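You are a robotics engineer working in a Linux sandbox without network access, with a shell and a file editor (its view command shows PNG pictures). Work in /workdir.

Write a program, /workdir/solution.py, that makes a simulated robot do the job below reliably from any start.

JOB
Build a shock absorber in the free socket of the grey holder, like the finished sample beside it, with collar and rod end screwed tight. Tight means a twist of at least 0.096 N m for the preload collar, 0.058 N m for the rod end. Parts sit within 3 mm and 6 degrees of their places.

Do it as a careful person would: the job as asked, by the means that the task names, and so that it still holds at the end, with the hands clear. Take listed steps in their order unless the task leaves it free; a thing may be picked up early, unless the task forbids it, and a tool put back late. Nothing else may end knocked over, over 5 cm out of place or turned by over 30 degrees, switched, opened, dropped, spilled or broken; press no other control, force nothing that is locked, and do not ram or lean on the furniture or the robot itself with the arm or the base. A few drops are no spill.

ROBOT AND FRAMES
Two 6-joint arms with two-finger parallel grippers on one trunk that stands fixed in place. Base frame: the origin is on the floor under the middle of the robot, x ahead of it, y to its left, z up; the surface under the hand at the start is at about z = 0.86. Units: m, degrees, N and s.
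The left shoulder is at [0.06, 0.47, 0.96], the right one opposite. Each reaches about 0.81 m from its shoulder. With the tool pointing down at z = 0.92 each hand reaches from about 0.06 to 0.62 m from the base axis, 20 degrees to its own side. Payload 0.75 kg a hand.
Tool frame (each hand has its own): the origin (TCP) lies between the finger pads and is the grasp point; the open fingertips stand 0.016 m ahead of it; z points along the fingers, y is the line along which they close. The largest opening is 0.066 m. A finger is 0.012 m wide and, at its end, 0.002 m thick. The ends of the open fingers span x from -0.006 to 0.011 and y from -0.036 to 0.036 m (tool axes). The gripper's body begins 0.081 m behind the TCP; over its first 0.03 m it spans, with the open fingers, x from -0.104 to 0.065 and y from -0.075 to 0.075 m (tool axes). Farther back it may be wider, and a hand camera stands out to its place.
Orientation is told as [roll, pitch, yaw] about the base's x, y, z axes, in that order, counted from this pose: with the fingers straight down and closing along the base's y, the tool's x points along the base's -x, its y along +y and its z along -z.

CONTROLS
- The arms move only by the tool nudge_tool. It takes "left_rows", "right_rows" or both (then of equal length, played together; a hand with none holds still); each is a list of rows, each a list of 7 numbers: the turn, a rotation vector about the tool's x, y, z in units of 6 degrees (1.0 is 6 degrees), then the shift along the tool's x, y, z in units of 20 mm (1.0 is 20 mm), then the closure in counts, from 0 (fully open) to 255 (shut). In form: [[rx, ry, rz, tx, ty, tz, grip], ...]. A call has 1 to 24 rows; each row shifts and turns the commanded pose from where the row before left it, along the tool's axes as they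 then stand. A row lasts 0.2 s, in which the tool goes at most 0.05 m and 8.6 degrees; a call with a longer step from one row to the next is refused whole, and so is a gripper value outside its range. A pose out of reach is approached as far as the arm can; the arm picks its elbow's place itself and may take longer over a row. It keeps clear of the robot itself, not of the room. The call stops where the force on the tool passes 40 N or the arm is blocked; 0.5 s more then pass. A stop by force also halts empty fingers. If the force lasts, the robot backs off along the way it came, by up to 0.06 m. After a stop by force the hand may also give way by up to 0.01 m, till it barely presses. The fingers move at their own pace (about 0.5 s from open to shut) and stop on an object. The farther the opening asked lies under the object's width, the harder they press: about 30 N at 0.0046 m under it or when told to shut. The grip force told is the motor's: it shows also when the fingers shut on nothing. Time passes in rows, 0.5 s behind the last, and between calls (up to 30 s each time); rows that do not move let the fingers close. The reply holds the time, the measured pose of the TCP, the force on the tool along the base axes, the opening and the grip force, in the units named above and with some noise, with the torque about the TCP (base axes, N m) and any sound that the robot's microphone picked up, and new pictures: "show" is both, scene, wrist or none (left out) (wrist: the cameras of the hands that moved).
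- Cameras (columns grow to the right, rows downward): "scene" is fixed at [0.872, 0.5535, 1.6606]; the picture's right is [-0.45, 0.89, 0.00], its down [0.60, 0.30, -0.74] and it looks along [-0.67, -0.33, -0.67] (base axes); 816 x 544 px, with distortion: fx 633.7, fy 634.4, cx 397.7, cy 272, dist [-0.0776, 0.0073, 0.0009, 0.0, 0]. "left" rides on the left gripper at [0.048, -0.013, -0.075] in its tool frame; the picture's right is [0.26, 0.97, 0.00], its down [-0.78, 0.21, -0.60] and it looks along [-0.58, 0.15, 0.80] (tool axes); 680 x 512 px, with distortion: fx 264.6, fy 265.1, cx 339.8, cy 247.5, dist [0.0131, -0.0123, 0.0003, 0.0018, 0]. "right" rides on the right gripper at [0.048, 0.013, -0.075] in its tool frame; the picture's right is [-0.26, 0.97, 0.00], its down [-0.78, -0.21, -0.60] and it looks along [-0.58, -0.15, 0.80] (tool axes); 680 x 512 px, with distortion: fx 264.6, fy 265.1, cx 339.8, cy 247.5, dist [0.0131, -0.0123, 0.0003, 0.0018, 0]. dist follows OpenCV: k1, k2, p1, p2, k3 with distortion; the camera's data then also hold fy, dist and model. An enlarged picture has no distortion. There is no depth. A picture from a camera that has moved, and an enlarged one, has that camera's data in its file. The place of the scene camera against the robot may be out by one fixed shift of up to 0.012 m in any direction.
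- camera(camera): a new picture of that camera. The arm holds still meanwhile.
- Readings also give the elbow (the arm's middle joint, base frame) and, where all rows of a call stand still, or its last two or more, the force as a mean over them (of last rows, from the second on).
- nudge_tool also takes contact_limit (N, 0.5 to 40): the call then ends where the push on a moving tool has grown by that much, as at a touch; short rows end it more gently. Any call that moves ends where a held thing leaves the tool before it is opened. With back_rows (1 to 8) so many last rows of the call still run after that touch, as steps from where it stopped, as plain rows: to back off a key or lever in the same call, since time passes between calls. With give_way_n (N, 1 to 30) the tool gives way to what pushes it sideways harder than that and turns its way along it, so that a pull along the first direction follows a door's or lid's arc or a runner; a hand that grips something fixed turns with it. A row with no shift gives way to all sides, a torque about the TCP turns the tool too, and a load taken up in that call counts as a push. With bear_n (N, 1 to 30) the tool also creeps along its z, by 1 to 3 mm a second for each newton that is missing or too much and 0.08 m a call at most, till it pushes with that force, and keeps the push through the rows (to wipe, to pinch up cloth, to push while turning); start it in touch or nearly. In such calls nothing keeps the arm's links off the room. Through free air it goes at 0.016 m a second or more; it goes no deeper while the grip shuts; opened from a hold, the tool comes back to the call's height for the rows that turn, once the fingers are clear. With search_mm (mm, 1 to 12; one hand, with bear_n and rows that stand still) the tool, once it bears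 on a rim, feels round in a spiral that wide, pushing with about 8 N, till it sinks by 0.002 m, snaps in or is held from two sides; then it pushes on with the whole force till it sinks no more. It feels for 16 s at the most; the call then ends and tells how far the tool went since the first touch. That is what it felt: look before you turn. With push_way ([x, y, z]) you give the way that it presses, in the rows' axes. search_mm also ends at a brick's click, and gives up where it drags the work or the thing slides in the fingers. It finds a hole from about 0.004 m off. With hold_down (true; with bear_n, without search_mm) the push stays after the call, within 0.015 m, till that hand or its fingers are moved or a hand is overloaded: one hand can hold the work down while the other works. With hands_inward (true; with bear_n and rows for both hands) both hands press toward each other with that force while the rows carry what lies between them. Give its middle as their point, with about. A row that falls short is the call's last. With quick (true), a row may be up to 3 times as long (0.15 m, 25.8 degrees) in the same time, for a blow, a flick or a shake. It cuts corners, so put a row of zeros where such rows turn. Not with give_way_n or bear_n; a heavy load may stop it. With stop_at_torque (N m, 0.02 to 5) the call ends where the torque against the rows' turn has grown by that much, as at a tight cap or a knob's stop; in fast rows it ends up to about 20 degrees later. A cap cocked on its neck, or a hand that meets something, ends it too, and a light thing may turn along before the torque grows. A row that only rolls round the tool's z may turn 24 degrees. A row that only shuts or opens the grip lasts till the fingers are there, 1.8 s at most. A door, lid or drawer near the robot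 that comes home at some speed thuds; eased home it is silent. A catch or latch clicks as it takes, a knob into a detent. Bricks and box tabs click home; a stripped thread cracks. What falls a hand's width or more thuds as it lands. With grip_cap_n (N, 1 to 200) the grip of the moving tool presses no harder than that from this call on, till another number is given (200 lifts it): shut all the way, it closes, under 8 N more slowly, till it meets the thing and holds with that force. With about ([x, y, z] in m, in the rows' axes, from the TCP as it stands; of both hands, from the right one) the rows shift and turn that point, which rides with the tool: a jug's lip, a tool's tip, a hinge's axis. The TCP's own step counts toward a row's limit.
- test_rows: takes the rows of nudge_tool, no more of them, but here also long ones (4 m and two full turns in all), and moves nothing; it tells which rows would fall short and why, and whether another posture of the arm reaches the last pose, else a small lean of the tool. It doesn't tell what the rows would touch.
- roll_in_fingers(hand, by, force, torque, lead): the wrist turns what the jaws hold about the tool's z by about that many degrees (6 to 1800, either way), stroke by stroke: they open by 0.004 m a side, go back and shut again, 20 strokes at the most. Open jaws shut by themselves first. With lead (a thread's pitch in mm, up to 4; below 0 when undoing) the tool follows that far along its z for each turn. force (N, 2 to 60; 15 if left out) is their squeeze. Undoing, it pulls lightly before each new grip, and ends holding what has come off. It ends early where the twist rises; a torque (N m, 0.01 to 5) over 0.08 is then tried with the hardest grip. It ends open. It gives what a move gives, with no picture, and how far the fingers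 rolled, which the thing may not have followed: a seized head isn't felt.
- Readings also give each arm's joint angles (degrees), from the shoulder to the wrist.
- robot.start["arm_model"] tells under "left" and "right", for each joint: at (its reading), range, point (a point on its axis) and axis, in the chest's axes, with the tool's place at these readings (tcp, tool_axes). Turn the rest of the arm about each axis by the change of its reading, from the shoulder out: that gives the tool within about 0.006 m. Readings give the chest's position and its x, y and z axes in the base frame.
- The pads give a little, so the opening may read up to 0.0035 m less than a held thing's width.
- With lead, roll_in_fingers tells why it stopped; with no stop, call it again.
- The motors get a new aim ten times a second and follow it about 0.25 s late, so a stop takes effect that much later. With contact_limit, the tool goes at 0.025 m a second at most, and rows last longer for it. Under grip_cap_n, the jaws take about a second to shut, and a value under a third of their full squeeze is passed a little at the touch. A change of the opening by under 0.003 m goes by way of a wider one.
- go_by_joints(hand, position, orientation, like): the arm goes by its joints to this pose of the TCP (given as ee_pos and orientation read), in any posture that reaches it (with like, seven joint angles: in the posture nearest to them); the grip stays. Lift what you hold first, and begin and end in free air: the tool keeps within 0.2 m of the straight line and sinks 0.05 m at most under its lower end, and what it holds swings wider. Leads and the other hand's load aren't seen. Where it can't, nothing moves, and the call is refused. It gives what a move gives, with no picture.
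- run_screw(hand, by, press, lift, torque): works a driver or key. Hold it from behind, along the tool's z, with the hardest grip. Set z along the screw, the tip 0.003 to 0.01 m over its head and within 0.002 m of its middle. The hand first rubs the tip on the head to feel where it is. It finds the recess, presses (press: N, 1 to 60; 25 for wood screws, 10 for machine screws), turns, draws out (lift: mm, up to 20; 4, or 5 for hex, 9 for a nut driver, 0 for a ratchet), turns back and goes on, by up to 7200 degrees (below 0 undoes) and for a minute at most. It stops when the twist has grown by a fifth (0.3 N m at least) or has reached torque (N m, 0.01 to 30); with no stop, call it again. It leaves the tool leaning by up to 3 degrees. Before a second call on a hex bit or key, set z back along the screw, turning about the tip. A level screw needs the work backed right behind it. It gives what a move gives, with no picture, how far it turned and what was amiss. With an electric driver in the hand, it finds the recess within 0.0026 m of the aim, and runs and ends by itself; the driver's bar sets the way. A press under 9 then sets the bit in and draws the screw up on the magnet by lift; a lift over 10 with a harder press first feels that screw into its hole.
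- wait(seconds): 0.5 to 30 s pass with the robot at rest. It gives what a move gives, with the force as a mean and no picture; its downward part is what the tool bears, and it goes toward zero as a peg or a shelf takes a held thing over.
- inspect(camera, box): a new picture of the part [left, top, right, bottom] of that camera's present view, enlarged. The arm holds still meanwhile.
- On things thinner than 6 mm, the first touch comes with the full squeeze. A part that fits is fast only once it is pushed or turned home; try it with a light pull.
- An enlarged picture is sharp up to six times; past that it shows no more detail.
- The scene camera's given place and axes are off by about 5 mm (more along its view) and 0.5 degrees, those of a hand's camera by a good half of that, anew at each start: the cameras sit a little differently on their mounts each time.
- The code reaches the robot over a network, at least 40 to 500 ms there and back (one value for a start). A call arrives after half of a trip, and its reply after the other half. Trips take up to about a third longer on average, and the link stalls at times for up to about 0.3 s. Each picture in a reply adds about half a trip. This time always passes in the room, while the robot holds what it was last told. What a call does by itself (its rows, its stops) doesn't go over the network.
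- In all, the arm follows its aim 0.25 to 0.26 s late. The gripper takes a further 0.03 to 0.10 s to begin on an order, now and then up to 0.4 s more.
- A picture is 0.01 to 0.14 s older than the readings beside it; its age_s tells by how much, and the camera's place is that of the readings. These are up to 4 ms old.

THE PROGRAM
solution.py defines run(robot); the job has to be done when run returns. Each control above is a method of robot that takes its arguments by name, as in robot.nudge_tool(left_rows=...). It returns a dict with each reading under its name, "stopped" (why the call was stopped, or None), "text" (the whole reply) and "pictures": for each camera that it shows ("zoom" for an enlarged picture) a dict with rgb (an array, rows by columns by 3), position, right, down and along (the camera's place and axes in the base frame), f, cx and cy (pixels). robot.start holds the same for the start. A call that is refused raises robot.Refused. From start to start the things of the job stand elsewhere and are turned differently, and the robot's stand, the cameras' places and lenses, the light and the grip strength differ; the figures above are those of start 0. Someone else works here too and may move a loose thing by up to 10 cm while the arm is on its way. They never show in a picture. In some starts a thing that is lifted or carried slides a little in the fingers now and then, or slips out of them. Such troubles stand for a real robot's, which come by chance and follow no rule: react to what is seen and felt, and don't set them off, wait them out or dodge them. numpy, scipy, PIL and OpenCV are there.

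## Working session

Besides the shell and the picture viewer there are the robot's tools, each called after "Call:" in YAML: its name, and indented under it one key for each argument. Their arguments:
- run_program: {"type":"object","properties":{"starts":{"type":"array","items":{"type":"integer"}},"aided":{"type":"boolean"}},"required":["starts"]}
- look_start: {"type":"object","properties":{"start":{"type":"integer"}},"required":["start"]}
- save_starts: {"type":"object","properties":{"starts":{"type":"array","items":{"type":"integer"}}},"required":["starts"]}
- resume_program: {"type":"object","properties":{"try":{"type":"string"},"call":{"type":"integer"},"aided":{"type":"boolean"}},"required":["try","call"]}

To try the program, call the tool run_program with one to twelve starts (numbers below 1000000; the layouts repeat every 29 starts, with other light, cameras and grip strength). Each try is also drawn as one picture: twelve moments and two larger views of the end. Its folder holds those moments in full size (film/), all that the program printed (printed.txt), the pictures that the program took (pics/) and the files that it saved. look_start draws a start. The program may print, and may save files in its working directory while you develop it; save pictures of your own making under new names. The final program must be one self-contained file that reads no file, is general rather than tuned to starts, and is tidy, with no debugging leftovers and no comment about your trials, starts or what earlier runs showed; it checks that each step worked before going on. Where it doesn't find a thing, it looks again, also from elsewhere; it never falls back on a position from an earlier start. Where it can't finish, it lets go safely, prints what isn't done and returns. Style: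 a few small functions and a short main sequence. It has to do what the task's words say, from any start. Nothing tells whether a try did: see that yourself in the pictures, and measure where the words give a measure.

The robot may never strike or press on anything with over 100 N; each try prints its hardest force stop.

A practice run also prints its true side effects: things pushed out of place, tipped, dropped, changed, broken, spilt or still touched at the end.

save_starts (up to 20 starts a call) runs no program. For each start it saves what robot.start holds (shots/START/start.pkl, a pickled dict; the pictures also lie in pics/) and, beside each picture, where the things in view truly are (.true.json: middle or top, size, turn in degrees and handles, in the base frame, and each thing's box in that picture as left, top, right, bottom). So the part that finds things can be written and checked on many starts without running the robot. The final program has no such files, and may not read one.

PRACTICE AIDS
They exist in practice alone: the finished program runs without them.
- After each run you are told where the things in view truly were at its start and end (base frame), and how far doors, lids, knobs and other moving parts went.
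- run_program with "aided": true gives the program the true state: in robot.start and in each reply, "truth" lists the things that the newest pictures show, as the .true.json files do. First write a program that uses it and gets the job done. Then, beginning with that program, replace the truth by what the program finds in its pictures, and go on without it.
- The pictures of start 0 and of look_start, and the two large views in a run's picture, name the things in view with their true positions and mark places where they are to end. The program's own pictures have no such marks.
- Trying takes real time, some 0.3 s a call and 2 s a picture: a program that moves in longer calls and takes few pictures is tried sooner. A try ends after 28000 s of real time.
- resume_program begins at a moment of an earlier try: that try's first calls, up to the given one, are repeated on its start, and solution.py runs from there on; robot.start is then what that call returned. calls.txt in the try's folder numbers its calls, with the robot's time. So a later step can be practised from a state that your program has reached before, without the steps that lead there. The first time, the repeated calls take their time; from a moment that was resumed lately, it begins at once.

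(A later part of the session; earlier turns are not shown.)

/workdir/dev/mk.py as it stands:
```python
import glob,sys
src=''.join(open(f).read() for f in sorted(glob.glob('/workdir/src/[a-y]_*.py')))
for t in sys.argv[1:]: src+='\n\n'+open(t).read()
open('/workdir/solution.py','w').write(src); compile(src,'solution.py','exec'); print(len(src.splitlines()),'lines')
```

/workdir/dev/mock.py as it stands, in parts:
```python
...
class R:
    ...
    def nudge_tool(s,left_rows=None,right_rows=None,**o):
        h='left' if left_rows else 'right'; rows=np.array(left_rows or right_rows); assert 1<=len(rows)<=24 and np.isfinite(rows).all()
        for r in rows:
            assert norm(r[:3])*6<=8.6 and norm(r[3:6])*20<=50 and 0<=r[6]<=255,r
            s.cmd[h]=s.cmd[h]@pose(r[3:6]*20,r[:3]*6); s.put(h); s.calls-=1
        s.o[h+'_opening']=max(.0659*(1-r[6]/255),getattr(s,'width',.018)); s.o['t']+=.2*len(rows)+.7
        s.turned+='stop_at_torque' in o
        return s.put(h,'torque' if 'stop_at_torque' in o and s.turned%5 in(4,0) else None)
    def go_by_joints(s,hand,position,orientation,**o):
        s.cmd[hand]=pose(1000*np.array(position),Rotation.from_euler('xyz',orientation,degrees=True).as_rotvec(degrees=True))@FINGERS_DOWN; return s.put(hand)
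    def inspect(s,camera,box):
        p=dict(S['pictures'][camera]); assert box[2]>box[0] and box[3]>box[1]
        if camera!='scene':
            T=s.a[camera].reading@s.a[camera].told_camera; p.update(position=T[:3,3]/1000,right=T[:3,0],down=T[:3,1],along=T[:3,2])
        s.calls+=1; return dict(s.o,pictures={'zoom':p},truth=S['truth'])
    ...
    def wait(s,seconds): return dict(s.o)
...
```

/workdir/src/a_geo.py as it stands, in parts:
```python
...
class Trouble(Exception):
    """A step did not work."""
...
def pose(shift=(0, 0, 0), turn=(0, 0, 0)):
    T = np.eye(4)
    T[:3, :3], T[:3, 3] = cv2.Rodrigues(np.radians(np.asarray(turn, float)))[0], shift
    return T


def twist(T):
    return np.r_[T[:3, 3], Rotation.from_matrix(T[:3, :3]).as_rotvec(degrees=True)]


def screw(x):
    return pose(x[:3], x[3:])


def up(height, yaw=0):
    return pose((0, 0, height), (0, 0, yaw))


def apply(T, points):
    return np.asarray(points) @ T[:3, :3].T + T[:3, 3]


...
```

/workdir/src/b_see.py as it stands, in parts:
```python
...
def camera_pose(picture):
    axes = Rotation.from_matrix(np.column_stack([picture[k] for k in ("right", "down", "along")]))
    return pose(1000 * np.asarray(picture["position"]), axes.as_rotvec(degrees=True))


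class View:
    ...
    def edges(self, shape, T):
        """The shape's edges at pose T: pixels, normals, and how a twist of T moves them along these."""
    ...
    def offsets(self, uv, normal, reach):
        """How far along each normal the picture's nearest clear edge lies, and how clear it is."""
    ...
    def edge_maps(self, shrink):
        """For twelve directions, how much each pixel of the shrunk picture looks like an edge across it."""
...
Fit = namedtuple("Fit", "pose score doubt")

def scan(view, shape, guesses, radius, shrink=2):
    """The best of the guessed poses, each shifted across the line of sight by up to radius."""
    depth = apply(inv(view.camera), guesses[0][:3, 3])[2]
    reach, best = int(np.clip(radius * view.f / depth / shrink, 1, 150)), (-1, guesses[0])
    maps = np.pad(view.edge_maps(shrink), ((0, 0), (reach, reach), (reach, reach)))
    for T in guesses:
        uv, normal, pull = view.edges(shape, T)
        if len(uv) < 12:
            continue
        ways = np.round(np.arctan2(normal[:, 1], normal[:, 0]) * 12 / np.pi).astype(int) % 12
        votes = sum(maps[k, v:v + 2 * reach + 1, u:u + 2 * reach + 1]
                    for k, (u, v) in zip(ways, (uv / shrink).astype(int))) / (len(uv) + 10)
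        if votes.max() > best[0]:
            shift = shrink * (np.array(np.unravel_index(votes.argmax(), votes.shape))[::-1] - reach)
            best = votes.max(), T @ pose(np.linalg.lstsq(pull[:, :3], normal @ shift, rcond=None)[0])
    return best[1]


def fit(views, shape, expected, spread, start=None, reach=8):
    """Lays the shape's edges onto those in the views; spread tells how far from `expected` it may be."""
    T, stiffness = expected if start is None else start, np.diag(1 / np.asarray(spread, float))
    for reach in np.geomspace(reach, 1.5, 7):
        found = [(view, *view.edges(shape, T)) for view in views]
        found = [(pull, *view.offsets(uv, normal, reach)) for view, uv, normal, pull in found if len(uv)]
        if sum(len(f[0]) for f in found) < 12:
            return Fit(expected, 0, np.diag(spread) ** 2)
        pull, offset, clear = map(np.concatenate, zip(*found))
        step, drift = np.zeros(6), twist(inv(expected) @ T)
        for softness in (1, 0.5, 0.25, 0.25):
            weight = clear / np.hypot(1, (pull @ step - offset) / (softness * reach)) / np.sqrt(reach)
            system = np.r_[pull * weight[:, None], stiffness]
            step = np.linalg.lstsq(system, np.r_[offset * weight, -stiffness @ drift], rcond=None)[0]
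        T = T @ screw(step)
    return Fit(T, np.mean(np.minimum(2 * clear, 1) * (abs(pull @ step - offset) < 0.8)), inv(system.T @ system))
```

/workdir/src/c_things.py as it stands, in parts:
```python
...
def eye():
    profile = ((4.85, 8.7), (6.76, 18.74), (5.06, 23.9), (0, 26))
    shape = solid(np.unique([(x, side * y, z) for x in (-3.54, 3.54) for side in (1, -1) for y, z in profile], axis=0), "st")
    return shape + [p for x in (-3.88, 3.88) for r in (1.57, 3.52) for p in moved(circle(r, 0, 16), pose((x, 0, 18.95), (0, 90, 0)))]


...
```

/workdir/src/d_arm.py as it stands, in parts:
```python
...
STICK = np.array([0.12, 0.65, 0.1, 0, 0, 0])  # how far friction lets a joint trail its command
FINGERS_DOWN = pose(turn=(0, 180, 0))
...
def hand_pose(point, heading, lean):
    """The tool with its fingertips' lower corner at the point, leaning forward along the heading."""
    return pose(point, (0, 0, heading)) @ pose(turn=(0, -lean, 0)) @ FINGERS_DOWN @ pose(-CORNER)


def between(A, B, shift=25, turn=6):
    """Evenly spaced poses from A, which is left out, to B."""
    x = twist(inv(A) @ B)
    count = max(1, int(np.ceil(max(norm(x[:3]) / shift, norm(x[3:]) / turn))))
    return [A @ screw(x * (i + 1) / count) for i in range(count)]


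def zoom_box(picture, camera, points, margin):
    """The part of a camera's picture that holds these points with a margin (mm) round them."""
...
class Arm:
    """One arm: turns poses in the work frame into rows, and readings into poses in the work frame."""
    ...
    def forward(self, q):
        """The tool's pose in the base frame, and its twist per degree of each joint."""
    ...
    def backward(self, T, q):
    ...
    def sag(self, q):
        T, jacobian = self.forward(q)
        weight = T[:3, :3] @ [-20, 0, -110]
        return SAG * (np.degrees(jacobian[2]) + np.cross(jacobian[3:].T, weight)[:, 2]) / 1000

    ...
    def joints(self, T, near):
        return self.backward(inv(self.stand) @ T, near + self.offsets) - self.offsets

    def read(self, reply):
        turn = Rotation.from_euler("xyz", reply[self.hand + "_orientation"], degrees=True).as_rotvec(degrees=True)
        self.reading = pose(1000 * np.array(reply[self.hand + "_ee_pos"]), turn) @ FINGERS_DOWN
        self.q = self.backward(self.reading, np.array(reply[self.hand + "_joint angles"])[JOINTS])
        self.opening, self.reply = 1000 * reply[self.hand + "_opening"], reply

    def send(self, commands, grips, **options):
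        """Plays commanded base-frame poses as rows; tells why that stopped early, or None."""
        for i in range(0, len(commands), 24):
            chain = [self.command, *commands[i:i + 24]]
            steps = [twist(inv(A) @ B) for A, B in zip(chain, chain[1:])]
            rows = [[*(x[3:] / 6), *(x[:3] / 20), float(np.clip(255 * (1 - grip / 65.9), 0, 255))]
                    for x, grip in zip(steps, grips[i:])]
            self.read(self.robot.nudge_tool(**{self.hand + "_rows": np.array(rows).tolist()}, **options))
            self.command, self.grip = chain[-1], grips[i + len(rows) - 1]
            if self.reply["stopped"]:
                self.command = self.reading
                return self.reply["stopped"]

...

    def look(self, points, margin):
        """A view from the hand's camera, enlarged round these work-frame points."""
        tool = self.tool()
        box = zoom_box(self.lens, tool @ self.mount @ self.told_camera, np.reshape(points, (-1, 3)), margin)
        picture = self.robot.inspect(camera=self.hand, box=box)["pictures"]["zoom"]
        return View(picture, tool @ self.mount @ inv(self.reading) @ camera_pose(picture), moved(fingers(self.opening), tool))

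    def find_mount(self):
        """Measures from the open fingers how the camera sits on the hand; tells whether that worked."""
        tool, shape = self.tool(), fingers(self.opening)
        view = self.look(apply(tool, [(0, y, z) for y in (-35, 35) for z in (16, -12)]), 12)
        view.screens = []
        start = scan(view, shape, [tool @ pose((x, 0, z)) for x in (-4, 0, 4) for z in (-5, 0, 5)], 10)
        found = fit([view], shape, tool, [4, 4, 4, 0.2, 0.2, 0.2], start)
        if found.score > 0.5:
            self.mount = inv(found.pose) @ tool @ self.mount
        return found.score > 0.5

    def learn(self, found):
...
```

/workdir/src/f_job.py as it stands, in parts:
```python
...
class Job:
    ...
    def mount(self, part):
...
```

```bash
cd /workdir && cp -r src dev/src_021 && python3 - <<'E'
import re
s=open('src/b_see.py').read()
a=s.index('def scan(')
b=s.index('def fit(')
s=s[:a]+'''def scan(view, shape, guesses, radius, shrink=2):
    """The best of the guessed poses, and where it fits when shifted across the view by up to radius."""
    depth = apply(inv(view.camera), guesses[0][:3, 3])[2]
    reach, best = int(np.clip(radius * view.f / depth / shrink, 1, 150)), (-1, guesses[0], guesses[0])
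    maps = np.pad(view.edge_maps(shrink), ((0, 0), (reach, reach), (reach, reach)))
    for T in guesses:
        uv, normal, pull = view.edges(shape, T)
        if len(uv) < 12:
            continue
        ways = np.round(np.arctan2(normal[:, 1], normal[:, 0]) * 12 / np.pi).astype(int) % 12
        votes = sum(maps[k, v:v + 2 * reach + 1, u:u + 2 * reach + 1]
                    for k, (u, v) in zip(ways, (uv / shrink).astype(int))) / (len(uv) + 10)
        if votes.max() > best[0]:
            shift = shrink * (np.array(np.unravel_index(votes.argmax(), votes.shape))[::-1] - reach)
            best = votes.max(), T, T @ pose(np.linalg.lstsq(pull[:, :3], normal @ shift, rcond=None)[0])
    return best[1:]


def fit(view, shape, expected, start, spread, reach=8):
    """Lays the shape's edges onto those in the view; spread tells how far from `expected` it may be."""
    T, stiffness = start, np.diag(1 / np.asarray(spread, float))
    for reach in np.geomspace(reach, 1.5, 7):
        uv, normal, pull = view.edges(shape, T)
        if len(uv) < 12:
            return Fit(expected, 0, np.diag(spread) ** 2)
        offset, clear = view.offsets(uv, normal, reach)
        step, drift = np.zeros(6), twist(inv(expected) @ T)
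        for softness in (1, 0.5, 0.25, 0.25):
            weight = clear / np.hypot(1, (pull @ step - offset) / (softness * reach)) / np.sqrt(reach)
            system = np.r_[pull * weight[:, None], stiffness]
            step = np.linalg.lstsq(system, np.r_[offset * weight, -stiffness @ drift], rcond=None)[0]
        T = T @ screw(step)
    return Fit(T, np.mean(np.minimum(2 * clear, 1) * (abs(pull @ step - offset) < 0.8)), inv(system.T @ system))
'''
open('src/b_see.py','w').write(s)

s=open('src/d_arm.py').read()
a=s.index('    def send(')
b=s.index('    def look(')
s=s[:a]+'''    def lead(self, q):
        """How far the command has to lie beyond these joint angles for the arm to get there."""
        return self.sag(q) + self.bias + STICK * self.way

    def send(self, commands, grip=None, **options):
        """Plays commanded base-frame poses as rows."""
        self.grip = self.grip if grip is None else grip
        while commands:
            chain = [self.command]
            for T in commands:
                chain += between(chain[-1], T, 48, 8.4)
            chain, commands = chain[:25], chain[25:]
            steps = [twist(inv(A) @ B) for A, B in zip(chain, chain[1:])]
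            rows = [[*(x[3:] / 6), *(x[:3] / 20), max(255 * (1 - self.grip / 65.9), 0)] for x in steps]
            self.read(self.robot.nudge_tool(**{self.hand + "_rows": np.array(rows).tolist()}, **options))
            cut_short = self.reply["stopped"] or "out of reach" in self.reply["text"]
            self.command = self.forward(self.q + self.lead(self.q))[0] if cut_short else chain[-1]
            if self.reply["stopped"]:
                raise Trouble(self.reply["stopped"])

    def follow(self, path, grip=None, free=True):
        """Moves the tool through work-frame poses; a free move also teaches how far the joints fall short."""
        q, commands = self.q, []
        for T in path:
            q, last = self.joints(T, q), q
            self.way = np.where(abs(q - last) > 0.08, np.sign(q - last), self.way)
            commands.append(self.forward(q + self.lead(q))[0])
        self.send(commands, grip)
        if free:
            self.bias = np.clip(self.bias + 0.4 * np.clip(q - self.q, -1.5, 1.5), -2.5, 2.5)

    def move(self, T, stride, grip=None):
        self.follow(between(self.tool(), T, stride), grip)

    def edge(self, shift):
        """Shifts the tool by a few mm from its command; the level part goes by the joints that stick least."""
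        q = self.backward(self.command, self.q)
        jacobian, ease = self.forward(q)[1], np.array([0, 0, 0.15, 1, 1, 0])
        level = self.stand[:3, :3] @ jacobian[:3] * ease * [[1], [1], [0.3]]
        step = ease * np.linalg.lstsq(np.r_[level, 0.2 * np.eye(6)], np.r_[shift[:2], np.zeros(7)], rcond=None)[0]
        step += np.linalg.solve(jacobian, np.r_[self.stand[2, :3] * shift[2], 0, 0, 0])
        if step[1] * self.way[1] < 0:
            step[1], self.way[1] = step[1] - 1.6 * STICK[1] * self.way[1], -self.way[1]
        goal = self.forward(q + np.clip(step, -5, 5))[0]
        self.send([goal @ up(0, 1), goal])  # the roll makes the arm heed a small step

    def settle(self, point, goal, within, height=np.inf, tries=8):
        """Brings a point of the tool frame near a goal, sideways and in height; each step lands a little off."""
        for _ in range(tries):
            error = goal - apply(self.tool(), point)
            if norm(error[:2]) < within and abs(error[2]) < height:
                break
            self.edge(np.clip(0.7 * error * [1, 1, abs(error[2]) > height], -5, 5))

    def sink(self, point, goal, stride):
        """Lowers a point of the tool frame to a goal, keeping it over the goal; tells whether it got there."""
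        lag = 0
        while lag < 16 and (lag < 3 or self.reply[self.hand + "_ft_force"][2] < 6):
            error = goal - apply(self.tool(), point)
            if error[2] > -0.8:
                return True
            step = max(error[2], -stride)
            self.edge(np.r_[np.clip(0.6 * error[:2], -1, 1), step])
            lag = max(lag - step - (goal - apply(self.tool(), point) - error)[2], 0)
        return False

    def set_grip(self, opening, force=200, rows=3):
        self.send([self.command] * rows, opening, grip_cap_n=force)

    def torque(self, waits=0):
        """The clockwise torque (N m) that the fingers put on an upright thing, as a mean over some waits."""
        replies = [self.robot.wait(seconds=0.5) for _ in range(waits)] or [self.reply]
        moment = np.mean([reply[self.hand + "_moment"] for reply in replies], 0)
        return moment @ self.reading[:3, 2] / self.reading[2, 2]  # the last joint has the least friction

    def swing(self, T):
        """A free move by the joints to a base-frame pose, which also makes the command known again."""
        angles = Rotation.from_matrix((T @ FINGERS_DOWN)[:3, :3]).as_euler("xyz", degrees=True)
        self.read(self.robot.go_by_joints(hand=self.hand, position=(T[:3, 3] / 1000).tolist(), orientation=angles.tolist(),
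                                          like=list(self.robot.start[self.hand + "_joint angles"])))
        self.command, self.bias = T, np.zeros(6)

'''+s[b:]
s=s.replace('''        start = scan(view, shape, [tool @ pose((x, 0, z)) for x in (-4, 0, 4) for z in (-5, 0, 5)], 10)
        found = fit([view], shape, tool, [4, 4, 4, 0.2, 0.2, 0.2], start)
        if found.score > 0.5:
            self.mount = inv(found.pose) @ tool @ self.mount
        return found.score > 0.5
''','''        start = scan(view, shape, [tool @ pose((x, 0, z)) for x in (-4, 0, 4) for z in (-5, 0, 5)], 10)[1]
        found = fit(view, shape, tool, start, [4, 4, 4, 0.2, 0.2, 0.2])
        if found.score > 0.5:
            self.mount = inv(found.pose) @ tool @ self.mount
        return found.score > 0.5
''')
open('src/d_arm.py','w').write(s)
E
cat > dev/e9.py <<'E'
import pickle
def run(robot):
    out=dict(truth={},views=[])
    def note(o):
        for t in o.get('truth',[]): out['truth'][t['name']]=t
    note(robot.start)
    arms=[Arm(robot,h,up(-860)) for h in('left','right')]
    for a in arms: a.swing(pose((250,a.side*420,1150))@FINGERS_DOWN)
    for a in arms:
        for i,(x,y,z,h,l) in enumerate([(250,170,1120,-15,20),(330,330,1120,-60,15),(290,0,1120,0,12)]):
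            if i==2 and a.side==1: continue
            a.swing(hand_pose((x,a.side*y,z),a.side*h,l))
            if i==0: a.find_mount()
            tool=a.tool()
            pts=[(x,y,0) for x in(240,600) for y in(-420,330)]
            box=zoom_box(a.lens,tool@a.mount@a.told_camera,np.array(pts,float),0)
            o=robot.inspect(camera=a.hand,box=box); note(o); p=o['pictures']['zoom']
            out['views'].append(dict(hand=a.hand,i=i,box=box,png=cv2.imencode('.png',p['rgb'])[1],f=p['f'],cx=p['cx'],cy=p['cy'],camera=tool@a.mount@inv(a.reading)@camera_pose(p),tool=tool,truth=o['truth'],q=a.q))
        a.swing(pose((250,a.side*420,1150))@FINGERS_DOWN)
    pickle.dump(out,open('survey.pkl','wb'))
E
python3 dev/mk.py dev/e9.py && python3 dev/mock.py 22
```

```text
822 lines
calls 13 robot time 0 cpu 0Traceback (most recent call last):
  File "/workdir/dev/mock.py", line 36, in <module>
    try: G['run'](r)
         ~~~~~~~~^^^
  File "solution.py", line 814, in run
    a.swing(hand_pose((x,a.side*y,z),a.side*h,l))
    ~~~~~~~^^^^^^^^^^^^^^^^^^^^^^^^^^^^^^^^^^^^^^
  File "solution.py", line 454, in swing
    self.read(self.robot.go_by_joints(hand=self.hand, position=(T[:3, 3] / 1000).tolist(), orientation=angles.tolist(),
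              ~~~~~~~~~~~~~~~~~~~~~~~^^^^^^^^^^^^^^^^^^^^^^^^^^^^^^^^^^^^^^^^^^^^^^^^^^^^^^^^^^^^^^^^^^^^^^^^^^^^^^^^^^
                                      like=list(self.robot.start[self.hand + "_joint angles"])))
                                      ^^^^^^^^^^^^^^^^^^^^^^^^^^^^^^^^^^^^^^^^^^^^^^^^^^^^^^^^^
  File "/workdir/dev/mock.py", line 27, in go_by_joints
    s.cmd[hand]=pose(1000*np.array(position),Rotation.from_euler('xyz',orientation,degrees=True).as_rotvec(degrees=True))@FINGERS_DOWN; return s.put(hand)
                                                                                                                                               ~~~~~^^^^^^
  File "/workdir/dev/mock.py", line 15, in put
    a=s.a[h]; q=a.backward(s.cmd[h],a.q); assert np.abs(a.forward(q)[0]-s.cmd[h]).max()<3,('out of reach',h,s.cmd[h]); q=q-a.sag(q); q=a.true=np.clip(getattr(a,'true',q),q-STICK,q+STICK); a.q=q; T=a.forward(q)[0]; a.reading=T
                                                 ^^^^^^^^^^^^^^^^^^^^^^^^^^^^^^^^^^^^^^^^
AssertionError: ('out of reach', 'right', array([[-9.78147601e-01,  0.00000000e+00,  2.07911691e-01,
         2.96007397e+02],
       [ 0.00000000e+00,  1.00000000e+00,  0.00000000e+00,
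         0.00000000e+00],
       [-2.07911691e-01,  0.00000000e+00, -9.78147601e-01,
         1.13742989e+03],
       [ 0.00000000e+00,  0.00000000e+00,  0.00000000e+00,
         1.00000000e+00]]))
```

```bash
cd /workdir && sed -i 's/(290,0,1120,0,12)/(290,60,1090,0,12)/' dev/e9.py && python3 dev/mk.py dev/e9.py && python3 dev/mock.py 22
```

```text
822 lines
calls 16 robot time 0 cpu 0
```

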